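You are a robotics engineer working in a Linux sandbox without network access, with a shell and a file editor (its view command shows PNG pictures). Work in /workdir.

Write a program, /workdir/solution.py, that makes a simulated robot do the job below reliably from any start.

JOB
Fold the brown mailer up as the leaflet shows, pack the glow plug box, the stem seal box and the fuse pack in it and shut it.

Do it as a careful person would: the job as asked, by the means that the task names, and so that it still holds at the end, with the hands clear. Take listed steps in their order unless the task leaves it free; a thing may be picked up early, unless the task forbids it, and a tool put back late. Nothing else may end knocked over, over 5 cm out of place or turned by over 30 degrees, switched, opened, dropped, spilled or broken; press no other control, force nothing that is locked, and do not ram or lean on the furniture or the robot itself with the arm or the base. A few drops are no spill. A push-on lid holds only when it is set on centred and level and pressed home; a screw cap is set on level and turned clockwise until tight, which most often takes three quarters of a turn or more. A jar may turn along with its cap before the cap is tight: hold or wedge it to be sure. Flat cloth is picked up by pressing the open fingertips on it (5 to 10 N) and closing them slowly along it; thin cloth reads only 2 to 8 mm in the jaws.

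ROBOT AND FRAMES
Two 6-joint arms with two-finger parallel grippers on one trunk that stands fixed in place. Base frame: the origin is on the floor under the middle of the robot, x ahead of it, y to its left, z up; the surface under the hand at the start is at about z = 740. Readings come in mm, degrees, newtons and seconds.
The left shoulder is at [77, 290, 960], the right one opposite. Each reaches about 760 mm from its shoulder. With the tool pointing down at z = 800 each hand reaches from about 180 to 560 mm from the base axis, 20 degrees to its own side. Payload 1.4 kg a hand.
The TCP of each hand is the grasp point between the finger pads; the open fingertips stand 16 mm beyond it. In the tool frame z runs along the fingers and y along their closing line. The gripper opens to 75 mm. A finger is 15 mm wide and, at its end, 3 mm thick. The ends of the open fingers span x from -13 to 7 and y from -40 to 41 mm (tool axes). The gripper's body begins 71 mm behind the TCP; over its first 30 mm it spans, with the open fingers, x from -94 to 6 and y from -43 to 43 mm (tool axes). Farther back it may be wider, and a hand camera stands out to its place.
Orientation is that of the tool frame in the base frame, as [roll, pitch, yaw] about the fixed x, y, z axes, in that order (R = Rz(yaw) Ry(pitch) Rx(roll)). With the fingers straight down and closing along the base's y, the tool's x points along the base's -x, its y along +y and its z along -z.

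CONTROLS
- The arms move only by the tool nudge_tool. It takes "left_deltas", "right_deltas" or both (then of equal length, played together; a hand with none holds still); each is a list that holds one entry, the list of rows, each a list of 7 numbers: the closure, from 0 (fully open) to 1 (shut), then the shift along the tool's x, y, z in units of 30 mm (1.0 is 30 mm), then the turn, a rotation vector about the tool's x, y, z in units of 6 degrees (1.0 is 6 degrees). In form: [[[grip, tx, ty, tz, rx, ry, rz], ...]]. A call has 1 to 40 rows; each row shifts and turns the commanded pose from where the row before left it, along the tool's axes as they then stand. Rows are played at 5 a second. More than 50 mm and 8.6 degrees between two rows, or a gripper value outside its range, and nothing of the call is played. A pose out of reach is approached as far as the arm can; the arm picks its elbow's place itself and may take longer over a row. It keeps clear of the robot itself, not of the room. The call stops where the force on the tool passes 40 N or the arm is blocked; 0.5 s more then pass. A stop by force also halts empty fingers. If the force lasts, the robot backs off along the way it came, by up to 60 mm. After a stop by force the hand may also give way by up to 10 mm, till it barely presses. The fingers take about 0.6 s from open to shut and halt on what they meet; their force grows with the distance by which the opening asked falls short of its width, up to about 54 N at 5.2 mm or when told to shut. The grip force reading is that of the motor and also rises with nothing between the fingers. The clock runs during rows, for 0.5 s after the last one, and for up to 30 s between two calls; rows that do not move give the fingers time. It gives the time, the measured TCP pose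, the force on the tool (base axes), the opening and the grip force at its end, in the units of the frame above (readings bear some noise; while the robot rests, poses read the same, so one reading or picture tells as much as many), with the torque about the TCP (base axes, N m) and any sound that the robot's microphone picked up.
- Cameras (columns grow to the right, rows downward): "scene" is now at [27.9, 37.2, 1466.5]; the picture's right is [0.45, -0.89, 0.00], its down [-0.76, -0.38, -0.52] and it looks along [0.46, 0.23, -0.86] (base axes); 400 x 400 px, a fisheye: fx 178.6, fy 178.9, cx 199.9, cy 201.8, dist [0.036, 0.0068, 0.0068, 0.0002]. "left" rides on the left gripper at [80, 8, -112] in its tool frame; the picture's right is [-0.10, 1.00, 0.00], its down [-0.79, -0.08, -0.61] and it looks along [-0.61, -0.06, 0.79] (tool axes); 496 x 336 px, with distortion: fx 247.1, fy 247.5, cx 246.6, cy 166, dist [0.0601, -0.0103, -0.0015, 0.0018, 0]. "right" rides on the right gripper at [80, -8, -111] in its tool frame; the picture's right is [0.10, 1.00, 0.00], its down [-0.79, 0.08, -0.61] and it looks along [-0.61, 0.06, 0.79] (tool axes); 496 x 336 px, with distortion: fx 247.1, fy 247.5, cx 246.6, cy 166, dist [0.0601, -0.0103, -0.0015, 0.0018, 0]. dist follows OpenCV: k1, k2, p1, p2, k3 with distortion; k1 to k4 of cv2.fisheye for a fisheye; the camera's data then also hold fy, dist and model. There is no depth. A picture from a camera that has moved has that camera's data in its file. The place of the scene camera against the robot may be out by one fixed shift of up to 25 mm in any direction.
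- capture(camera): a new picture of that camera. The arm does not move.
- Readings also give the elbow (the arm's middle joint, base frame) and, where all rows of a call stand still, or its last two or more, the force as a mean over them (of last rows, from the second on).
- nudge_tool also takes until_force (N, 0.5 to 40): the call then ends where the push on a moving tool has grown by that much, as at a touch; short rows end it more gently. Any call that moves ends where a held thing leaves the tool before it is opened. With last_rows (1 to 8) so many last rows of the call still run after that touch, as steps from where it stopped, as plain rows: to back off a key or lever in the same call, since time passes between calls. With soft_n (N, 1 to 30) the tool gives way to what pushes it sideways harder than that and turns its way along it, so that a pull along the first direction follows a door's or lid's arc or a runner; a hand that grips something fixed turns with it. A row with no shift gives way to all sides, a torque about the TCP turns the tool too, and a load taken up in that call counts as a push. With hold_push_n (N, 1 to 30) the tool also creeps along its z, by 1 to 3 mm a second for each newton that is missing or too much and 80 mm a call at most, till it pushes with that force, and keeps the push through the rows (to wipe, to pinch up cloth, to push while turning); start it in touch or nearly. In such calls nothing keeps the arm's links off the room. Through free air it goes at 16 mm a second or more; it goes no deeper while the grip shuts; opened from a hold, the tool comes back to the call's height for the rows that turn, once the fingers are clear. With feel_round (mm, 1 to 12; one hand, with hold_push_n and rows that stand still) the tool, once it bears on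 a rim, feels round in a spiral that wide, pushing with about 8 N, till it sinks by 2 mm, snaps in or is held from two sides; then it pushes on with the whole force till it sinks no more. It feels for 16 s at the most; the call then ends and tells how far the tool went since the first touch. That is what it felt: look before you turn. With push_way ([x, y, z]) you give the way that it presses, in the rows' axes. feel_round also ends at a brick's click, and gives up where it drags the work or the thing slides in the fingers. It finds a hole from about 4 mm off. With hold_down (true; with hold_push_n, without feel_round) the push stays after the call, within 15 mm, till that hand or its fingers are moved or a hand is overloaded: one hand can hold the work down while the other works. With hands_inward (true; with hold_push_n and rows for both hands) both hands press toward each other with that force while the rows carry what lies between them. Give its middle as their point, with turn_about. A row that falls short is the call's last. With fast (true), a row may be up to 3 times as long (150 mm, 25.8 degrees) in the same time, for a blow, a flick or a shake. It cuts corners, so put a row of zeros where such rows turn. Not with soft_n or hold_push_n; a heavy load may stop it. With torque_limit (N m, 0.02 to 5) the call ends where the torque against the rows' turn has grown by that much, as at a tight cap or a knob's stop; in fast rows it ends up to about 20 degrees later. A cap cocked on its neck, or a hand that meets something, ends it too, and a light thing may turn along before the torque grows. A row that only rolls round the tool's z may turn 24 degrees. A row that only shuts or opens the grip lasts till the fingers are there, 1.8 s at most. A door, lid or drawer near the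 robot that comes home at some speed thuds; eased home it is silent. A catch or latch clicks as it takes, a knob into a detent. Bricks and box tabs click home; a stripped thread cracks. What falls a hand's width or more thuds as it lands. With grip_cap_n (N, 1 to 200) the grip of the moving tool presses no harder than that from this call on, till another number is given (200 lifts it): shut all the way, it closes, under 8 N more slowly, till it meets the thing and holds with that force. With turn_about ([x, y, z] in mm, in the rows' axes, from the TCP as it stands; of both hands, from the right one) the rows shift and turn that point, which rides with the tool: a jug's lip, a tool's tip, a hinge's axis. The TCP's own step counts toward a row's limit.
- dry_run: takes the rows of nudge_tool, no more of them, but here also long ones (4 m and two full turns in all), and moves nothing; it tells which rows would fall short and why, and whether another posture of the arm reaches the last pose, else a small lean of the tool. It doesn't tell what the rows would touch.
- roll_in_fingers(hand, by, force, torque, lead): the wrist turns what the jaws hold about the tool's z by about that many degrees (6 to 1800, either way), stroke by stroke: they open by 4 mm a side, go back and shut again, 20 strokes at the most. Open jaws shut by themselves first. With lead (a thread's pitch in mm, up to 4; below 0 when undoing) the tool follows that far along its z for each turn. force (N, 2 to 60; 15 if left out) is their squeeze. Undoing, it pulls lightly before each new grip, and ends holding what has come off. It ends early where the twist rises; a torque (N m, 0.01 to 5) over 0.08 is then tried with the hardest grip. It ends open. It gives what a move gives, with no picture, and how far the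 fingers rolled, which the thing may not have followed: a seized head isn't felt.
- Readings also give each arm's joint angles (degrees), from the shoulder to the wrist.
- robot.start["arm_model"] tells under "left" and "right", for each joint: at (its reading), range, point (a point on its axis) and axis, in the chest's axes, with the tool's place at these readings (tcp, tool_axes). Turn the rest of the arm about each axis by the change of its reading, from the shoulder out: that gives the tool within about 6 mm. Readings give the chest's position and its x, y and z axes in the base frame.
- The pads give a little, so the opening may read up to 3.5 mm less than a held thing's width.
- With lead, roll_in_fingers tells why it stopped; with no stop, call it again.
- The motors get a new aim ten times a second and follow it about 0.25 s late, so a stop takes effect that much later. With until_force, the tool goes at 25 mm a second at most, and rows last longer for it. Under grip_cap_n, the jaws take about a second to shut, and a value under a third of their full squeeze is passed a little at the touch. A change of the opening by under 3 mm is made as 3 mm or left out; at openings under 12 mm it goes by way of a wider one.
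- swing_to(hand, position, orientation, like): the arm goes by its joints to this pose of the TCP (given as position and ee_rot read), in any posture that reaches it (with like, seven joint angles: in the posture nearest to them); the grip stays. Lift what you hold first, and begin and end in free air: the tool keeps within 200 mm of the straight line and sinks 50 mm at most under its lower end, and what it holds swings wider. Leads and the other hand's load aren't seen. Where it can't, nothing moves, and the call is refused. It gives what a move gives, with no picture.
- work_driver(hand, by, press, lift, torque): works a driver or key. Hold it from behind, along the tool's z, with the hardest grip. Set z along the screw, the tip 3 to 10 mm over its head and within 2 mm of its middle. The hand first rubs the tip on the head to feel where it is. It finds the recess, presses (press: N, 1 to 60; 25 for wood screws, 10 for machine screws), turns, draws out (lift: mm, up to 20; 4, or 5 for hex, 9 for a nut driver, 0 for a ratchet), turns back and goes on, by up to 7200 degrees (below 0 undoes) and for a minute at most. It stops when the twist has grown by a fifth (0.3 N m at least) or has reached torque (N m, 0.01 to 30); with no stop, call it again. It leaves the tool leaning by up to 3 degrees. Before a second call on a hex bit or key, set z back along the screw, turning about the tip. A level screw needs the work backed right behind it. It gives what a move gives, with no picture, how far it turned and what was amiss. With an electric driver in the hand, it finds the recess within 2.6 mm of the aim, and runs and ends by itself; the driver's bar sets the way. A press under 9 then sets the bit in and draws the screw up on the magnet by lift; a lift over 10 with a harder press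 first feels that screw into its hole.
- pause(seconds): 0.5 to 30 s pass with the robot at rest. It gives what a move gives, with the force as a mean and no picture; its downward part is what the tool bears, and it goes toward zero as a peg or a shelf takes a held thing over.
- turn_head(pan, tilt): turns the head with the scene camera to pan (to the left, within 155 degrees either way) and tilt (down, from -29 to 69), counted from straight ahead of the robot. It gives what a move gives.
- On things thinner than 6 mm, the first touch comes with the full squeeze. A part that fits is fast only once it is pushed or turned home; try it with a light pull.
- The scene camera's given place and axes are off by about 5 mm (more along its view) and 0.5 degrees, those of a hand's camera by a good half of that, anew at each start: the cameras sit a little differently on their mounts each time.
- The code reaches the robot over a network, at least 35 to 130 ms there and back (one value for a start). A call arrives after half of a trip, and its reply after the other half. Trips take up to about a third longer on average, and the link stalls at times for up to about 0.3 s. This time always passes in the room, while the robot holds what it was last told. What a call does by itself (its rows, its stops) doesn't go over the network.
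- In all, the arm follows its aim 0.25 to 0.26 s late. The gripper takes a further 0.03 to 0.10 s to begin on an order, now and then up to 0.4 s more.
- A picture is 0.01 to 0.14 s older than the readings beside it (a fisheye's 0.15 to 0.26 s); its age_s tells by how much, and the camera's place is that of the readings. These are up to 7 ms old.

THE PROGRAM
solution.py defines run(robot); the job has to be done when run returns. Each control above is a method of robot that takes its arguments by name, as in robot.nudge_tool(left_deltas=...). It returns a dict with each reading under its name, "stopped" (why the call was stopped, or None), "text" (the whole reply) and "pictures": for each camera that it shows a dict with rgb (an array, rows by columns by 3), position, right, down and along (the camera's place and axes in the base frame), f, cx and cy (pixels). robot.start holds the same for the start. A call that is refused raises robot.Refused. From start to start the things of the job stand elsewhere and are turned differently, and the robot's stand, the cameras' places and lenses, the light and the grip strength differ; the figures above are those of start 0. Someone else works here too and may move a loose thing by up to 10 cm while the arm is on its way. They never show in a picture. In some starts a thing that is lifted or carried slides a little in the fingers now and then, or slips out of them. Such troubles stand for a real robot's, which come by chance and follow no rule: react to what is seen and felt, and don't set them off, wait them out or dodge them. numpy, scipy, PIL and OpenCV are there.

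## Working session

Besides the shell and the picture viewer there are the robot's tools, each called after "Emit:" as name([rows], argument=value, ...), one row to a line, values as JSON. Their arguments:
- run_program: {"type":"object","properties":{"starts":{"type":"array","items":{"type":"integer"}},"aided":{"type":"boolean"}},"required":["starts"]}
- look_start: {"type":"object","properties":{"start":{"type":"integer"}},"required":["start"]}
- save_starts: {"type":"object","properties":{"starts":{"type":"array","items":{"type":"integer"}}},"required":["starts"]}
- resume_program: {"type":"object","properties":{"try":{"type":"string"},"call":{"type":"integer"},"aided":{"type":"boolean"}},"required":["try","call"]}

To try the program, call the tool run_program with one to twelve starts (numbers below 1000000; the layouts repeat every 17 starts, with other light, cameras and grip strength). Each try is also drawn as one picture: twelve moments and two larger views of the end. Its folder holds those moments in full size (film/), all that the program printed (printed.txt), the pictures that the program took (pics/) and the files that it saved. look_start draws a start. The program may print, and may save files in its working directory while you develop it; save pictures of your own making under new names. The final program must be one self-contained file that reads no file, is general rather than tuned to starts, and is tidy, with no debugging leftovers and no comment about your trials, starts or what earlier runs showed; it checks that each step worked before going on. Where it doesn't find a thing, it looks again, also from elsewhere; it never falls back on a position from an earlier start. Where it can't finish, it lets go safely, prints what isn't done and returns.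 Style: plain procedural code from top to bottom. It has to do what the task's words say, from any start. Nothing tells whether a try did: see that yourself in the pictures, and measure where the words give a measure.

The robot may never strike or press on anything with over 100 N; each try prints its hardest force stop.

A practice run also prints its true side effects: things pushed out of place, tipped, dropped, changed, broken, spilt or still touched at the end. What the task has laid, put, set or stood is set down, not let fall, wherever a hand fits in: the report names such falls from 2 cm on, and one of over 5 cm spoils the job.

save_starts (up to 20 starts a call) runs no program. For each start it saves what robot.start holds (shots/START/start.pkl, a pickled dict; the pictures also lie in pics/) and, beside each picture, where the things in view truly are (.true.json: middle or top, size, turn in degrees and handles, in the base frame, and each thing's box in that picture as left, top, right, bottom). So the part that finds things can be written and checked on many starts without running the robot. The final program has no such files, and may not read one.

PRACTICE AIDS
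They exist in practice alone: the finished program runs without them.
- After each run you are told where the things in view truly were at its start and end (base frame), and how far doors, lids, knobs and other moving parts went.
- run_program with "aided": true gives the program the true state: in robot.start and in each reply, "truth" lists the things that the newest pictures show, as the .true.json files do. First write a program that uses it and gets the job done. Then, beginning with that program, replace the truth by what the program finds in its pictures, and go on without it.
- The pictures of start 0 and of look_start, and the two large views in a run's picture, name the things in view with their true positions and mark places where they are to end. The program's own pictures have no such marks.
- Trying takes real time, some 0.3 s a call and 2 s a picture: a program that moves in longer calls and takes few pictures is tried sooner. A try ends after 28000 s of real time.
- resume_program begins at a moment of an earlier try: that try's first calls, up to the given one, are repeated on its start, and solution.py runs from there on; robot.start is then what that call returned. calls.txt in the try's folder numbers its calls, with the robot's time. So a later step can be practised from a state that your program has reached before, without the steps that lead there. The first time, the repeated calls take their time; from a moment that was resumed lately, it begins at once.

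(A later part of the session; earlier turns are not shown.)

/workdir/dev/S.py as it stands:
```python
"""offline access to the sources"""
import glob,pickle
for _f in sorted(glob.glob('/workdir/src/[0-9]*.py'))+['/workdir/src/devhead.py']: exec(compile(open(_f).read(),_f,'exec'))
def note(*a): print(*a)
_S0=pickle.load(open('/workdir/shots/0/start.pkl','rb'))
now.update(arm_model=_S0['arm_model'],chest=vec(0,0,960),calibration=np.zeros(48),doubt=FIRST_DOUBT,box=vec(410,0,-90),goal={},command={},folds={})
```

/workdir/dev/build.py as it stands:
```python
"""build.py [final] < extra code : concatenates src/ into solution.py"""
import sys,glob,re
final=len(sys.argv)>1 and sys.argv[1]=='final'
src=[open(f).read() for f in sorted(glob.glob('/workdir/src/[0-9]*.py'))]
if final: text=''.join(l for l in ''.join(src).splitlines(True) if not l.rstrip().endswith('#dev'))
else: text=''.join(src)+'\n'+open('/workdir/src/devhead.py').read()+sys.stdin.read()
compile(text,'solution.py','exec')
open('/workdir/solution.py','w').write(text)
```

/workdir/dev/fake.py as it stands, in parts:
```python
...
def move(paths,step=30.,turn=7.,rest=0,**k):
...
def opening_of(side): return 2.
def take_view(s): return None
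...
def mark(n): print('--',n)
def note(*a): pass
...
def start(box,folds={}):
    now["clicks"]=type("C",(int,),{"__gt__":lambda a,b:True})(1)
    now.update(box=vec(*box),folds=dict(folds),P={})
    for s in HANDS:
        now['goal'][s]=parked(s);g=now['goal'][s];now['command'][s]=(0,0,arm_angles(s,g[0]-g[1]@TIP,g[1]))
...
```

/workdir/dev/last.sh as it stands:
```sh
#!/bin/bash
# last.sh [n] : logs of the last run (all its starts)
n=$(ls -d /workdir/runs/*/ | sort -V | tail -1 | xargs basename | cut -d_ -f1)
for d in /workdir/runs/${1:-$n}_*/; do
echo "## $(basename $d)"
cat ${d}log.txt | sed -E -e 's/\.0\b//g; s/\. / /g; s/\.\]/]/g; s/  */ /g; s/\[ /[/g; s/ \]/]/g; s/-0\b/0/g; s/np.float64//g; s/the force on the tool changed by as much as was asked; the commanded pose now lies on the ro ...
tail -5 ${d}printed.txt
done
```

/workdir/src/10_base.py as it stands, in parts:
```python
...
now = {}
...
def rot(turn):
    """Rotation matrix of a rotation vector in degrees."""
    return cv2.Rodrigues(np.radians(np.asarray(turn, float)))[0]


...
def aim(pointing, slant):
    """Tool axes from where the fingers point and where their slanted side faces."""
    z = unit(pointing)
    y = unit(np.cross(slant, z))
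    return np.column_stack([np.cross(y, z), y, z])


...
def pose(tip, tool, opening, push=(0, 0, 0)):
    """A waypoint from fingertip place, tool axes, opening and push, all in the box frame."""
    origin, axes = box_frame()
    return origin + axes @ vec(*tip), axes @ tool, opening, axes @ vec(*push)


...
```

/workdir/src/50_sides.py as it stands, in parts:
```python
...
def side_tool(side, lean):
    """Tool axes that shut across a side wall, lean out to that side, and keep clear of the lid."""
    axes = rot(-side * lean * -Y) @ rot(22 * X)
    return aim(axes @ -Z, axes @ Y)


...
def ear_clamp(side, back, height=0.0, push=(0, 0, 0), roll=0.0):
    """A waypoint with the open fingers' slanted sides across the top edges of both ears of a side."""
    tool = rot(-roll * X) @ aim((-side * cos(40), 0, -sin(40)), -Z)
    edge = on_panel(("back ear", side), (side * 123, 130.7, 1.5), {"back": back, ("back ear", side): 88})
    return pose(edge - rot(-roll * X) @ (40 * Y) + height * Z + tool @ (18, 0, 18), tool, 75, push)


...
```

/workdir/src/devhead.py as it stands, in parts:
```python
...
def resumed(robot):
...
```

```bash
cd /workdir; dev/last.sh | grep -v "travel\|withdraw\|release_\|hold_front" | cut -c1-200
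```

```text
## 048_start0
resumed 042_start0/marks.pkl 0.8
hold 2.5
438 clamp_ears l[-77 39 86] e[-1 -2 1] F[0 -1 -1] o75 | box(400,-2,-92) B=57 F=88 Lbe=83 Ro=38
440 clamp_ears l[-76 40 74] e[-1 -1 -3] F[2 -1 -11] o75 | box(400,-2,-92) B=53 F=88 Lbe=87 Ro=38
444 clamp_ears l[-76 -10 70] e[-1 -4 -4] F[3 -1 -12] o75 | box(400,-2,-92) B=92 F=88 Lbe=89 Ro=38
445 clamp_ears l[-76 -6 71] e[-1 -5 -4] F[2 5 -11] o74 | box(400,-2,-93) B=91 F=88 Lbe=89 Ro=38
446 clamp_ears l[-76 -4 72] e[-1 -4 -4] F[3 6 -13] o74 | box(400,-2,-93) B=89 F=88 Lbe=89 Ro=38
447 clamp_ears l[-76 -3 72] e[-1 -4 -4] F[1 6 -12] o74 | box(401,-2,-93) B=89 F=88 Lbe=89 Ro=38
448 clamp_ears l[-76 -7 71] e[-1 -8 -3] F[2 0 -12] o75 | box(401,-3,-93) B=92 F=89 Lbe=87 Ro=38
449 clamp_ears l[-76 -5 70] e[-1 -9 -4] F[2 7 -12] o75 | box(402,-3,-93) B=92 F=89 Lbe=87 Ro=38
464 fold_sides2 r[224 -15 31] e[-1 -7 3] F[-1 -1 3] o0 | box(402,-4,-93) B=91 F=90 Lbe=88 Ro=38
470 roll_side r[89 -11 97] e[1 -3 6] F[-4 2 -4] o55 | box(402,-4,-93) B=91 F=90 Lbe=88 Ri=14 Ro=90
474 roll_side r[87 -3 46] e[-2 5 9] F[-1 0 -2] o30 | box(405,1,-93) B=91 F=90 Lbe=90 Ri=42 Ro=90 stopped in row 17 (right hand): the held thing left the tool; the commanded pose is now the measured on
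476 move l[-76 -1 70] e[-1 -5 -5] F[2 5 -16] o75 r[87 -4 41] e[-3 4 4] F[-3 0 -7] o30 | box(405,1,-93) B=91 F=90 Lbe=91 Ri=46 Ro=90
478 seat_tabs r[84 -6 15] e[-1 2 3] F[-1 -1 -3] o39 | box(405,1,-93) B=91 F=90 Lbe=91 Ri=55 Ro=90
480 seat_tabs r[98 -5 14] e[-2 3 2] F[-2 2 -5] o9 | box(406,2,-93) B=91 F=90 Lbe=92 Ri=112 Ro=90
482 seat_tabs r[99 -6 13] e[-1 2 1] F[1 0 -2] o26 | box(406,2,-93) B=91 F=90 Lbe=92 Ri=108 Ro=90
486 seat_tabs r[98 -7 12] e[-2 1 0] F[-2 2 0] o11 | box(406,2,-93) B=91 F=90 Lbe=92 Ri=110 Ro=90
side pinch 10.8
487 seat_tabs r[98 -8 12] e[-1 0 0] F[1 -1 0] o30 | box(406,1,-93) B=91 F=90 Lbe=92 Ri=110 Ro=90
490 seat_tabs r[97 1 90] e[-1 1 0] F[-2 4 0] o0 | box(406,1,-93) B=91 F=90 Lbe=92 Ri=110 Ro=90
492 seat_tabs r[101 -6 74] e[3 -10 -3] F[1 2 -25] o0 | box(406,1,-93) B=91 F=90 Lbe=92 Ri=109 Ro=90
494 seat_tabs r[98 -14 93] e[-2 0 -2] F[1 -1 2] o0 | box(406,1,-93) B=91 F=90 Lbe=92 Ri=109 Ro=90
497 seat_tabs r[99 -10 14] e[0 -2 2] F[1 1 -2] o36 | box(406,1,-93) B=91 F=90 Lbe=93 Ri=109 Ro=90
498 seat_tabs r[99 -9 13] e[-1 -1 1] F[-2 2 0] o26 | box(406,1,-93) B=91 F=90 Lbe=93 Ri=109 Ro=90
502 seat_tabs r[98 -9 13] e[-2 -1 1] F[-2 2 0] o11 | box(406,1,-93) B=91 F=90 Lbe=93 Ri=110 Ro=90
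side pinch 10.7
503 seat_tabs r[98 -9 12] e[-1 -1 0] F[0 2 -1] o30 | box(406,1,-93) B=91 F=90 Lbe=93 Ri=110 Ro=90
506 seat_tabs r[96 -1 90] e[-2 -1 0] F[1 0 -1] o0 | box(406,1,-93) B=91 F=90 Lbe=93 Ri=110 Ro=90
509 seat_tabs r[99 -5 75] e[1 -9 -2] F[1 2 -25] o0 | box(406,1,-93) B=91 F=90 Lbe=92 Ri=109 Ro=90
510 seat_tabs r[98 -14 94] e[-1 0 -1] F[1 -4 0] o0 | box(406,1,-93) B=91 F=90 Lbe=93 Ri=110 Ro=90
513 seat_tabs r[100 -11 13] e[0 -3 1] F[-1 1 -2] o36 | box(406,1,-93) B=91 F=90 Lbe=93 Ri=110 Ro=90
514 seat_tabs r[100 -10 13] e[0 -2 1] F[-1 2 -2] o26 | box(406,1,-93) B=91 F=90 Lbe=93 Ri=110 Ro=90
518 seat_tabs r[98 -9 13] e[-1 -1 1] F[-2 3 -1] o11 | box(406,1,-93) B=91 F=90 Lbe=93 Ri=110 Ro=90
side pinch 10.8
519 seat_tabs r[99 -9 13] e[-1 -1 1] F[-1 1 -1] o30 | box(406,1,-93) B=91 F=90 Lbe=93 Ri=108 Ro=90
522 seat_tabs r[96 0 91] e[-3 0 1] F[-2 3 0] o0 | box(406,1,-93) B=91 F=90 Lbe=93 Ri=108 Ro=90
525 seat_tabs r[100 -6 74] e[2 -10 -3] F[0 3 -25] o0 | box(406,1,-93) B=91 F=90 Lbe=92 Ri=107 Ro=90
526 seat_tabs r[98 -14 94] e[-2 0 -1] F[1 -2 1] o0 | box(406,1,-93) B=91 F=90 Lbe=93 Ri=107 Ro=90
529 seat_tabs r[100 -10 14] e[0 -2 2] F[0 1 -1] o36 | box(406,1,-93) B=91 F=90 Lbe=93 Ri=107 Ro=90
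530 seat_tabs r[100 -9 14] e[0 -1 2] F[0 0 -1] o26 | box(406,1,-93) B=91 F=90 Lbe=93 Ri=107 Ro=90
534 seat_tabs r[99 -8 14] e[-1 0 2] F[0 0 -2] o11 | box(406,1,-93) B=91 F=90 Lbe=93 Ri=110 Ro=90
side pinch 11.1
535 seat_tabs r[98 -8 14] e[-1 0 2] F[-1 1 0] o30 | box(406,1,-93) B=91 F=90 Lbe=93 Ri=99 Ro=89
538 seat_tabs r[97 0 91] e[-1 0 1] F[-2 2 0] o0 | box(406,1,-93) B=91 F=90 Lbe=93 Ri=61 Ro=52
540 seat_tabs r[101 -5 73] e[2 -9 -4] F[1 -1 -21] o0 | box(406,1,-93) B=91 F=90 Lbe=92 Ri=63 Ro=50
542 seat_tabs r[99 -14 95] e[-1 0 0] F[2 -3 0] o0 | box(406,1,-93) B=91 F=91 Lbe=92 Ri=63 Ro=50
545 seat_tabs r[103 -17 79] e[3 -9 67] F[0 0 -6] o36 | box(406,1,-93) B=91 F=90 Lbe=92 Ri=77 Ro=52 stops so far: 1, the hardest at 55 N stopped in row 7 (right hand): the force on the tool passed its 
    ~~~~^^^^^^^^^^^^^^^^^^^^^^^^^^^^^^^^^^^^^^^^^^^^^^^^^^^^^^^^^^^^^^^^^^^^^^^^^^^^^^^^^^^^^^^^^^^^^^^^^^
  File "solution.py", line 236, in move
    assert not DEV.get("strict", 1)  #dev
           ^^^^^^^^^^^^^^^^^^^^^^^^
AssertionError
```

```bash
cd /workdir
cat > /tmp/x.py <<'E'
def palm_tool(side, tilt=35):
    axes = rot(tilt * X)
    return aim(axes @ -Z, axes @ Y)
def run(robot):
    resumed(robot)
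    side=1
    T=palm_tool(1)
    move({side: [pose((99.6,-10,85),T,22),pose((99.6, 18, 30), T, 22)]}, step=12, rest=1)
    take_view(-side)
    for z in range(26,3,-2):
        move({side: pose((99.6, 18, z), T, 22)}, step=2, rest=2)
        if now["reading"]["right_contact_force"][2]>16: break
    take_view(side)
    mark("palm")
    move({side: pose((99.6, 18, z), T, 0)}, rest=6, grip_cap_n=16)
    note(opening_of(1), now["reading"]["right_gripper_force"], [(t['name'][19:],t['now']) for t in now["reading"]["truth"] if 'right' in t['name'] and 'wall' in t['name']])
    move({side: pose((99.6, 18, z), T, 22)}, rest=3, grip_cap_n=200)
    move({side: pose((99.6, 18, z-3), T, 22)}, rest=3)
    move({side: pose((99.6, 18, z+6), T, 22)}, rest=3)
E
cd dev; python3 - <<'E'
from fake import *
exec(open('/tmp/x.py').read().split('def run')[0])
start((395,-2,-93),{'front':88,'back':90,('front ear',1):88,('back ear',1):88,('front ear',-1):88,('back ear',-1):88,('outer',1):90,('top',1):70,('inner',1):110})
move({-1:ear_clamp(-1,88)}); move({1:pose((99.6,-30,92),side_tool(1,-2),22)});print('..')
for t in (30,35,40):
  T=palm_tool(1,t)
  move({1: [pose((99.6,-10,85),T,22),pose((99.6, 18, 30), T, 22)]}); move({1:pose((99.6, 18, 8), T, 22)})
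E
cd ..; python3 dev/build.py < /tmp/x.py
```

```text
<module>:4  l m13j3 wing-:0fin-
..
<module>:7  r x211 outer+:6fin- top+:6fin- inner+:6fin+ lid:0fin+ front ear+:7fin- wing+:0fin-
<module>:7  r lid:0fin+ front ear+:2body back ear+:7fin- wing+:0fin- outer+:2body top+:0body inner+:1body
<module>:7  r x212 outer+:6fin- top+:6fin- inner+:6fin+ front ear+:7fin-
<module>:7  r front ear+:0body back ear+:7fin- outer+:2body top+:1body inner+:1body
<module>:7  r x209 front ear+:7fin- outer+:6fin- top+:6fin- inner+:6fin+
<module>:7  r front ear+:0body back ear+:7fin- outer+:2body top+:0body inner+:1body
```

Emit:
resume_program(try="045_start0", call=195, aided=true)

```text
start 0: the program ran to its end; ended at 506 s after 17 calls; force stops 0; side effects: parts mailer left front ear is still touched; parts mailer left back ear is still touched; parts mailer right roll is still touched; picture: runs/049_start0/film.png
truly, at the start (base frame, mm): brown mailer middle [425.0, 25.0, 741.0], turned -102.0 degrees; glow plug box middle [462.0, 378.0, 748.0], turned -87.0 degrees; brown mailer inside top [428.0, 24.0, 743.0], turned -102.0 degrees; stem seal box middle [365.0, -343.0, 748.0], turned 170.0 degrees; fuse pack middle [514.0, -360.0, 748.0], turned 35.0 degrees; brown mailer right inner wall middle [380.0, -190.0, 741.0], turned to 0.0 degrees (shut 90.0, open 0.0); brown mailer right wall top middle [388.0, -151.0, 741.0], turned to 0.0 degrees (shut 90.0, open 0.0); brown mailer left front ear middle [356.0, 170.0, 741.0], turned to -0.0 degrees (shut 90.0, open 0.0); brown mailer front wall middle [329.0, 45.0, 741.0], turned to 0.0 degrees (shut 90.0, open 0.0); brown mailer right outer wall middle [396.0, -112.0, 741.0], turned to 0.0 degrees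 (shut 90.0, open 0.0); brown mailer right front ear middle [304.0, -80.0, 741.0], turned to -0.0 degrees (shut 90.0, open 0.0); brown mailer left outer wall middle [453.0, 162.0, 741.0], turned to 0.0 degrees (shut 90.0, open 0.0); brown mailer right back ear middle [493.0, -120.0, 741.0], turned to 0.0 degrees (shut 90.0, open 0.0); brown mailer left wall top middle [461.0, 201.0, 741.0], turned to 0.0 degrees (shut 90.0, open 0.0); brown mailer left inner wall middle [469.0, 239.0, 741.0], turned to 0.0 degrees (shut 90.0, open 0.0); brown mailer left back ear middle [545.0, 130.0, 741.0], turned to 0.0 degrees (shut 90.0, open 0.0)
truly, at the end (base frame, mm): brown mailer middle [404.0, -1.0, 741.0], turned -92.0 degrees; glow plug box middle [462.0, 378.0, 748.0], turned -87.0 degrees; brown mailer inside top [408.0, -1.0, 743.0], turned -92.0 degrees; stem seal box middle [365.0, -343.0, 748.0], turned 170.0 degrees; fuse pack middle [514.0, -360.0, 748.0], turned 35.0 degrees; brown mailer right inner wall middle [401.0, -96.0, 781.0], turned to 107.5 degrees (shut 90.0, open 0.0); brown mailer right outer wall middle [401.0, -105.0, 778.0], turned to 89.8 degrees (shut 90.0, open 0.0); brown mailer right back ear middle [435.0, -102.0, 776.0], turned to 89.6 degrees (shut 90.0, open 0.0); brown mailer right front ear middle [367.0, -100.0, 777.0], turned to 89.6 degrees (shut 90.0, open 0.0); brown mailer right wall top middle [401.0, -101.0, 816.0], turned to 69.8 degrees (shut 90.0, open 0.0); brown mailer left front ear middle [372.0, 97.0, 777.0], turned to 95.5 degrees (shut 90.0, open 0.0); brown mailer left back ear middle [440.0, 96.0, 776.0], turned to 93.4 degrees (shut 90.0, open 0.0); brown mailer left lid wing middle [469.0, 116.0, 875.0], turned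 to -0.1 degrees (shut 90.0, open 0.0); brown mailer left outer wall middle [408.0, 139.0, 742.0], turned to 0.3 degrees (shut 90.0, open 0.0); brown mailer back wall middle [465.0, -3.0, 778.0], turned to 90.4 degrees (shut 90.0, open 0.0); brown mailer front wall middle [342.0, 1.0, 778.0], turned to 88.9 degrees (shut 90.0, open 0.0)
truly, parts that move: brown mailer right inner wall turns from 90 (shut) to 0 (open) degrees: 0 at the start, 0 to 108.5 on the way, 107.5 at the end; brown mailer right wall top turns from 90 (shut) to 0 (open) degrees: 0 at the start, 0 to 70.3 on the way, 69.8 at the end; brown mailer left front ear turns from 90 (shut) to 0 (open) degrees: -0 at the start, -0 to 95.5 on the way, 95.5 at the end; brown mailer front wall turns from 90 (shut) to 0 (open) degrees: 0 at the start, 0 to 88.9 on the way, 88.9 at the end; brown mailer right outer wall turns from 90 (shut) to 0 (open) degrees: 0 at the start, 0 to 90.4 on the way, 89.8 at the end; brown mailer right front ear turns from 90 (shut) to 0 (open) degrees: -0 at the start, -0 to 90.8 on the way, 89.6 at the end; brown mailer left outer wall turns from 90 (shut) to 0 (open) degrees: 0 at the start, 0 to 0.3 on the way, 0.3 at the end; brown mailer right back ear turns from 90 (shut) to 0 (open) degrees: 0 at the start, 0 to 91.1 on the way, 89.6 at the end
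```

```bash
cd /workdir; dev/last.sh | sed 's/ L[a-z]*=[0-9]*//g' | cut -c1-200
```

```text
## 049_start0
resumed 045_start0/marks.pkl 0.7
486 run r[102 15 29] e[2 -3 -1] F[-1 2 -2] o22 | box(404,-1,-92) F=89 Rbe=90 Rfe=90 Ri=108 Ro=90 Rt=70
488 run r[100 16 26] e[1 -2 0] F[-1 2 -2] o22 | box(404,-1,-92) F=89 Rbe=90 Rfe=90 Ri=108 Ro=90 Rt=70
489 run r[100 17 25] e[1 -1 1] F[0 1 -2] o22 | box(404,-1,-92) F=89 Rbe=90 Rfe=90 Ri=108 Ro=90 Rt=70
490 run r[100 17 22] e[1 -1 0] F[0 1 -2] o22 | box(404,-1,-92) B=91 F=89 Rbe=90 Rfe=90 Ri=108 Ro=90 Rt=70
491 run r[100 17 21] e[0 -1 1] F[1 0 -2] o22 | box(404,-1,-92) B=91 F=89 Rbe=90 Rfe=90 Ri=108 Ro=90 Rt=70
492 run r[100 17 19] e[1 -1 1] F[0 0 -1] o22 | box(404,-1,-92) B=90 F=89 Rbe=90 Rfe=90 Ri=108 Ro=90 Rt=70
494 run r[100 17 17] e[1 -1 1] F[-1 0 -2] o22 | box(404,-1,-92) B=90 F=89 Rbe=90 Rfe=90 Ri=108 Ro=90 Rt=70
495 run r[101 17 16] e[1 -1 2] F[-1 3 -6] o22 | box(404,-1,-92) B=90 F=89 Rbe=90 Rfe=90 Ri=108 Ro=90 Rt=70
496 run r[101 17 15] e[1 -1 3] F[-1 4 -12] o22 | box(404,-1,-92) B=90 F=89 Rbe=90 Rfe=90 Ri=107 Ro=90 Rt=70
497 run r[100 17 14] e[1 -1 4] F[-4 8 -21] o22 | box(404,-1,-92) B=90 F=89 Rbe=90 Rfe=90 Ri=107 Ro=90 Rt=70
=== MARK palm t 498.3 box(404,-1,-92) B=90 F=89 Rbe=90 Rfe=90 Ri=107 Ro=90 Rt=70
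501 run r[100 17 14] e[0 -1 4] F[-6 7 -19] o12 | box(404,-1,-92) B=90 F=89 Rbe=91 Rfe=91 Ri=108 Ro=90 Rt=69
11.7 10 [('outer wall', 90.4), ('inner wall', 108.5), ('wall top', 68.9)]
503 run r[97 18 15] e[-3 0 5] F[-2 5 -16] o22 | box(404,-1,-92) B=90 F=89 Rbe=90 Rfe=90 Ri=107 Ro=90 Rt=70
504 run r[96 18 14] e[-3 0 7] F[-4 9 -25] o22 | box(404,-1,-92) B=90 F=89 Rbe=90 Rfe=90 Ri=107 Ro=90 Rt=70
506 run r[96 19 16] e[-3 1 0] F[0 2 -1] o22 | box(404,-1,-92) B=90 F=89 Rbe=90 Rfe=90 Ri=108 Ro=90 Rt=70
```

```bash
cd /workdir; grep pause runs/049_start0/calls.txt | tail -1; cat > /tmp/x.py <<'E'
def palm_tool(side, tilt=35):
    axes = rot(tilt * X)
    return aim(axes @ -Z, axes @ Y)
def run(robot):
    resumed(robot)
    side=1
    T=palm_tool(1); z=10.5
    for cap in (200,30,200):
        move({side: pose((99.6, 18, z), T, 0)}, rest=4, grip_cap_n=cap)
        note(cap,opening_of(1), now["reading"]["right_gripper_force"], [(t['name'][19:],t['now']) for t in now["reading"]["truth"] if 'right' in t['name'] and 'wall' in t['name']])
        move({side: pose((99.6, 18, z), T, 18)}, rest=3, grip_cap_n=200)
        note([(t['name'][19:],t['now']) for t in now["reading"]["truth"] if 'right' in t['name'] and 'wall' in t['name']])
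    move({side: pose((99.6, 18, z-3), T, 18)}, rest=3)
    move({side: pose((99.6, 18, z+9), T, 18)}, rest=3)
E
python3 dev/build.py < /tmp/x.py
```

```text
208 498.3 s pause
```

```bash
cd /workdir && cat /tmp/x.py && wc -l src/* && cat dev/last.sh
```

```text
def palm_tool(side, tilt=35):
    axes = rot(tilt * X)
    return aim(axes @ -Z, axes @ Y)
def run(robot):
    resumed(robot)
    side=1
    T=palm_tool(1); z=10.5
    for cap in (200,30,200):
        move({side: pose((99.6, 18, z), T, 0)}, rest=4, grip_cap_n=cap)
        note(cap,opening_of(1), now["reading"]["right_gripper_force"], [(t['name'][19:],t['now']) for t in now["reading"]["truth"] if 'right' in t['name'] and 'wall' in t['name']])
        move({side: pose((99.6, 18, z), T, 18)}, rest=3, grip_cap_n=200)
        note([(t['name'][19:],t['now']) for t in now["reading"]["truth"] if 'right' in t['name'] and 'wall' in t['name']])
    move({side: pose((99.6, 18, z-3), T, 18)}, rest=3)
    move({side: pose((99.6, 18, z+9), T, 18)}, rest=3)
  255 src/10_base.py
  315 src/20_vision.py
   82 src/30_steps.py
  123 src/40_walls.py
  186 src/50_sides.py
   40 src/devhead.py
 1001 total
#!/bin/bash
# last.sh [n] : logs of the last run (all its starts)
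n=$(ls -d /workdir/runs/*/ | sort -V | tail -1 | xargs basename | cut -d_ -f1)
for d in /workdir/runs/${1:-$n}_*/; do
echo "## $(basename $d)"
cat ${d}log.txt | sed -E -e 's/\.0\b//g; s/\. / /g; s/\.\]/]/g; s/  */ /g; s/\[ /[/g; s/ \]/]/g; s/-0\b/0/g; s/np.float64//g; s/the force on the tool changed by as much as was asked; the commanded pose now lies on the row.s line, as far along as the tool got/TOUCH/'
tail -5 ${d}printed.txt
done
```

```bash
cd /workdir && cat src/10_base.py src/devhead.py
```

```text
"""Fold a roll-end mailer, pack three small cartons into it and shut it.

Lengths are in mm, angles in degrees, forces in newtons. The box frame has its origin on the
table under the middle of the mailer's bottom, X to the right, Y toward the lid and Z up.
A side is +1 (right) or -1 (left); it names a hand as well as a half of the mailer.
"""
import re

import cv2
import numpy as np
from scipy.spatial import cKDTree

TABLE = 740.0
HANDS = {-1: "left", 1: "right"}
X, Y, Z = np.eye(3)
TIP = 16.0 * Z
JOINTS = [0, 1, 3, 4, 5, 6]
STIFFNESS = np.array([380.0, 400.0, 400.0, 15.0, 14.0, 10.0])
SAG = np.array([0.0, 0.3, 0.3, 1.6, 0.3, 0.0])
EASY_POSTURE = np.array([10.0, 20.0, 90.0, 50.0, 90.0, 0.0])

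# What is known so far: readings, commands, the calibration, the mailer's place and its folds.
now = {}


class GiveUp(Exception):
    """A step cannot be finished."""


# ---------------------------------------------------------------- geometry

def vec(*values):
    return np.array(values, float)


def unit(v):
    return np.asarray(v, float) / np.linalg.norm(v)


def sin(degrees):
    return np.sin(np.radians(degrees))


def cos(degrees):
    return np.cos(np.radians(degrees))


def rot(turn):
    """Rotation matrix of a rotation vector in degrees."""
    return cv2.Rodrigues(np.radians(np.asarray(turn, float)))[0]


def turn_of(matrix):
    """Rotation vector of a rotation matrix, in degrees."""
    return np.degrees(cv2.Rodrigues(np.ascontiguousarray(matrix))[0].ravel())


def aim(pointing, slant):
    """Tool axes from where the fingers point and where their slanted side faces."""
    z = unit(pointing)
    y = unit(np.cross(slant, z))
    return np.column_stack([np.cross(y, z), y, z])


def box_frame():
    x, y, yaw = now["box"]
    return vec(x, y, TABLE), rot(yaw * Z)


def to_box(point):
    origin, axes = box_frame()
    return (point - origin) @ axes


# ---------------------------------------------------------------- the arms

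def arm_chain(side, angles):
    """TCP, tool axes, joint axes and joint points of an arm at these joint angles."""
    model = now["arm_model"][HANDS[side]]
    turned, shift, axes, points = np.eye(3), now["chest"], [], []
    for angle, j in zip(angles, JOINTS):
        axis, point = unit(model["axis"][j]), vec(*model["point"][j])
        axes.append(turned @ axis)
        points.append(turned @ point + shift)
        step = rot(axis * (angle - model["at"][j]))
        shift, turned = turned @ (point - step @ point) + shift, turned @ step
    tool = turned @ np.array(model["tool_axes"]).T
    return turned @ model["tcp"] + shift, tool, np.array(axes), np.array(points)


def arm_angles(side, place, tool, angles=EASY_POSTURE):
    """Joint angles that bring the TCP to a pose."""
    for _ in range(60):
        tcp, axes_now, axes, points = arm_chain(side, angles)
        miss = np.r_[place - tcp, 200 * np.radians(turn_of(tool @ axes_now.T))]
        if np.linalg.norm(miss) < 0.5:
            break
        slope = np.vstack([np.cross(axes, tcp - points).T, 200 * axes.T])
        step = np.linalg.solve(slope.T @ slope + 25 * np.eye(6), slope.T @ miss)
        angles = angles + np.degrees(step) * min(1, 0.4 / np.abs(step).max())
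    return angles


def arm_errors(side, calibration):
    """An arm's share of the calibration: joint offsets, joint gains, camera mount, shoulder shift."""
    return np.split(calibration[:21] if side < 0 else calibration[21:42], [6, 12, 18])


def arm_shift(side, angles, calibration):
    """The rigid motion (turn, shift) from where the hand is read to where it truly is."""
    offsets, gains, _, shift = arm_errors(side, calibration)
    tcp, tool, axes, points = arm_chain(side, angles)
    lever = np.cross(axes, points - tcp - tool @ vec(-20, 0, -110))[:, 2] / 300
    errors = offsets + gains * (angles - EASY_POSTURE) / 60 + SAG * lever
    turned = np.eye(3)
    for axis, point, error in zip(axes, points, errors):
        step = rot(axis * error)
        shift, turned = turned @ (point - step @ point) + shift, turned @ step
    return turned, shift


def read_pose(side, reading):
    """TCP, tool axes and joint angles as a reading gives them."""
    hand = HANDS[side]
    roll, pitch, yaw = reading[hand + "_ee_rot"]
    tool = rot(yaw * Z) @ rot(pitch * Y) @ rot(roll * X)
    return vec(*reading[hand + "_position"]), tool, vec(*reading[hand + "_joint angles"])[JOINTS]


def tip_of(side, offset=(0, 0, 0)):
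    """Where the middle of the fingertips (or a point beside it) now is, in the box frame."""
    tcp, tool, angles = read_pose(side, now["reading"])
    turned, shift = arm_shift(side, angles, now["calibration"])
    return to_box(turned @ (tcp + tool @ (TIP + offset)) + shift)


def opening_of(side):
    return now["reading"][HANDS[side] + "_opening"]


def command_for(side, tip, tool, push, angles):
    """The command that truly brings the fingertips to a pose and lets them push with a force."""
    wanted = tip - tool @ TIP
    place, axes_read = wanted, tool
    for _ in range(2):
        angles = arm_angles(side, place, axes_read, angles)
        turned, shift = arm_shift(side, angles, now["calibration"])
        place, axes_read = (wanted - shift) @ turned, turned.T @ tool
    _, _, axes, points = arm_chain(side, angles)
    give = np.cross(axes, tip - points) @ push / 1000 / STIFFNESS
    return place + give @ np.cross(axes, place - points), rot(np.degrees(give @ axes)) @ axes_read, angles


def take_stock(side):
    """Go on from where a hand is, as at the start or after a call that ended early."""
    tcp, tool, angles = read_pose(side, now["reading"])
    turned, shift = arm_shift(side, angles, now["calibration"])
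    opening = now["goal"][side][2] if side in now["goal"] else opening_of(side)
    now["command"][side] = tcp, tool, angles
    now["goal"][side] = turned @ (tcp + tool @ TIP) + shift, turned @ tool, opening, np.zeros(3)


def pose(tip, tool, opening, push=(0, 0, 0)):
    """A waypoint from fingertip place, tool axes, opening and push, all in the box frame."""
    origin, axes = box_frame()
    return origin + axes @ vec(*tip), axes @ tool, opening, axes @ vec(*push)


def shifted(side, by, opening=None):
    """The hand's last waypoint, shifted along the box's axes and without a push."""
    tip, tool, last_opening, _ = now["goal"][side]
    return tip + box_frame()[1] @ vec(*by), tool, last_opening if opening is None else opening, np.zeros(3)


def between(a, b, share):
    tool = a[1] @ rot(share * turn_of(a[1].T @ b[1]))
    return a[0] + share * (b[0] - a[0]), tool, b[2], a[3] + share * (b[3] - a[3])


def fine_steps(paths, step, turn):
    """Cut the hands' ways through their waypoints into short steps, as many for each hand."""
    paths = {side: [now["goal"][side]] + (path if isinstance(path, list) else [path])
             for side, path in paths.items()}
    goals = {side: [] for side in paths}
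    for leg in range(1, max(map(len, paths.values()))):
        ends = {side: (path[min(leg, len(path)) - 1], path[min(leg, len(path) - 1)]) for side, path in paths.items()}
        count = max(max(np.linalg.norm(b[0] - a[0]) / step, np.linalg.norm(turn_of(a[1].T @ b[1])) / turn,
                        np.linalg.norm(b[3] - a[3]) / 6, 1) for a, b in ends.values())
        count = int(np.ceil(count - 1e-6))
        for side, (a, b) in ends.items():
            goals[side] += [between(a, b, (i + 1) / count) for i in range(count)]
    return goals


def rows_for(goals):
    """Each hand's rows for these steps, and for each row the number of its step."""
    rows, steps = {side: [] for side in goals}, []
    for number, batch in enumerate(zip(*goals.values())):
        starts = {side: now["command"][side] for side in goals}
        for side, goal in zip(goals, batch):
            now["goal"][side] = goal
            now["command"][side] = command_for(side, goal[0], goal[1], goal[3], starts[side][2])
        spans = {side: (now["command"][side][0] - start[0], turn_of(start[1].T @ now["command"][side][1]))
                 for side, start in starts.items()}
        parts = int(max(max(np.linalg.norm(s) / 48, np.linalg.norm(t) / 8.4) for s, t in spans.values())) + 1
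        steps += [number] * parts
        for side, (shift, turning) in spans.items():
            grip = float(np.clip(1 - now["goal"][side][2] / 75, 0, 1))
            for part in range(parts):
                axes = starts[side][1] @ rot(turning * part / parts)
                rows[side].append([grip, *(shift @ axes / parts / 30).tolist(), *(turning / parts / 6).tolist()])
    return rows, steps


def move(paths, step=30.0, turn=7.0, rest=0, **options):
    """Play waypoints for one hand or both, in step with each other. Tells whether all was played."""
    goals = fine_steps(paths, step, turn)
    rows, steps = rows_for(goals)
    steps += steps[-1:] * rest
    for own in rows.values():
        own += [[own[-1][0]] + [0.0] * 6] * rest
    for first in range(0, len(steps), 40):
        deltas = {HANDS[side] + "_deltas": [own[first:first + 40]] for side, own in rows.items()}
        reading = now["reading"] = now["robot"].nudge_tool(**deltas, **options)
        now["clicks"] += reading["text"].count("click")
        if not reading["stopped"] and "short by" not in reading["text"]:
            continue
        report(paths, True)  #dev
        idle = {side: now["goal"][side] for side in HANDS if side not in paths}
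        for side in HANDS if reading["stopped"] else paths:
            take_stock(side)
        let_slip = re.search(r"in row (\d+).*left the tool", reading["text"])
        if let_slip:
            reached = steps[first + int(let_slip[1]) - 1]
            return move({**idle, **{side: own[reached:] for side, own in goals.items()}}, step, turn, rest, **options)
        assert not DEV.get("strict", 1)  #dev
        if any(goal[3].any() for goal in idle.values()):
            move(idle)
        return False
    report(paths)  #dev
    return True


def travel(goals):
    """Take hands through free air by turning all joints evenly, which keeps the joints off their ends."""
    paths = {}
    for side, (tip, tool, opening, push) in goals.items():
        stations = np.linspace(now["command"][side][2], arm_angles(side, tip - tool @ TIP, tool), 6)[1:-1]
        poses = [arm_chain(side, angles)[:2] for angles in stations]
        paths[side] = [(tcp + axes @ TIP, axes, opening, push) for tcp, axes in poses] + [goals[side]]
    return move(paths, step=45, rest=1)


def wait(seconds):
    now["reading"] = now["robot"].pause(seconds=seconds)
import pickle as _pk, glob as _gl, sys as _sys
np.set_printoptions(precision=1, suppress=True, linewidth=220)
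DEV = {"log": None, "views": [], "marks": {}, "truth": {}}
SHORT = {"front wall": "F", "back wall": "B", "lid": "lid", "tuck flap": "tuck"}
for _s in ("left", "right"):
    for _k, _v in {"front ear": "fe", "back ear": "be", "outer wall": "o", "wall top": "t", "inner wall": "i", "lid wing": "w"}.items():
        SHORT[_s + " " + _k] = _s[0].upper() + _v
def note(*a):
    if DEV["log"] is None: DEV["log"] = open("log.txt", "w")
    print(*a, file=DEV["log"], flush=True)
def truth(name, r=None):
    return next((t for t in (r or now["reading"]).get("truth", []) if t["name"] == name), None)
def parts(r=None):
    r = r or now["reading"]; m = truth("brown mailer", r); s = ""
    if m: s = f"box({m['centre'][0]:.0f},{m['centre'][1]:.0f},{m['yaw']:.0f}" + (f" z{m['centre'][2]-741:.0f} t{m['tilt']}" if m["tilt"] or m["centre"][2] > 742 else "") + ") "
    return s + " ".join(f"{SHORT[t['name'][13:]]}={t['now']:.0f}" for t in sorted(r.get("truth", []), key=lambda t: t["name"]) if "now" in t and abs(t["now"]) > 1.5)
def report(paths, bad=False):
    r = now["reading"]; s = f"{r['t']:.0f} {_sys._getframe(2).f_code.co_name[:12]} "
    for side in paths:
        h = HANDS[side]
        s += f"{h[0]}{tip_of(side).round()} e{(tip_of(side) - to_box(now['goal'][side][0])).round()} F{-(r[h + '_contact_force'] @ box_frame()[1]).round()} o{r[h + '_opening']:.0f} "
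    extra = [l for l in r["text"].split("\n") if not l.startswith(("t:", "left_", "right_", "chest", "head", "left joints", "right joints"))]
    note(s, "|", parts(), *extra)
def keep_view(view, reply):
    DEV["views"].append(dict(view, truth=reply.get("truth"), now={k: _pk.loads(_pk.dumps(v)) for k, v in now.items() if k not in ("robot", "reading")}))
    _pk.dump(DEV["views"][-1], open(f"view{len(DEV['views']) - 1:03d}.pkl", "wb"))
def _key(r): return (r["t"], *r["left_position"], *r["right_position"])
def mark(name):
    wait(0.5)
    DEV["marks"][_key(now["reading"])] = _pk.dumps({k: v for k, v in now.items() if k not in ("robot", "reading")})
    _pk.dump(DEV["marks"], open("marks.pkl", "wb"))
    note("=== MARK", name, "t", now["reading"]["t"], parts())
def resumed(robot):
    k = np.array(_key(robot.start))
    M = [(np.abs(np.array(m) - k).sum(), -i, f, m, d) for i, f in enumerate(sorted(_gl.glob("/workdir/runs/*/marks.pkl"))) for m, d in _pk.load(open(f, "rb")).items()]
    best = min(M, key=lambda m: m[:2])
    note("resumed", best[2][14:], round(best[0], 1))
    now["clicks"] = 0
    now.update(_pk.loads(best[4]))
    now["robot"], now["reading"] = robot, robot.start
```

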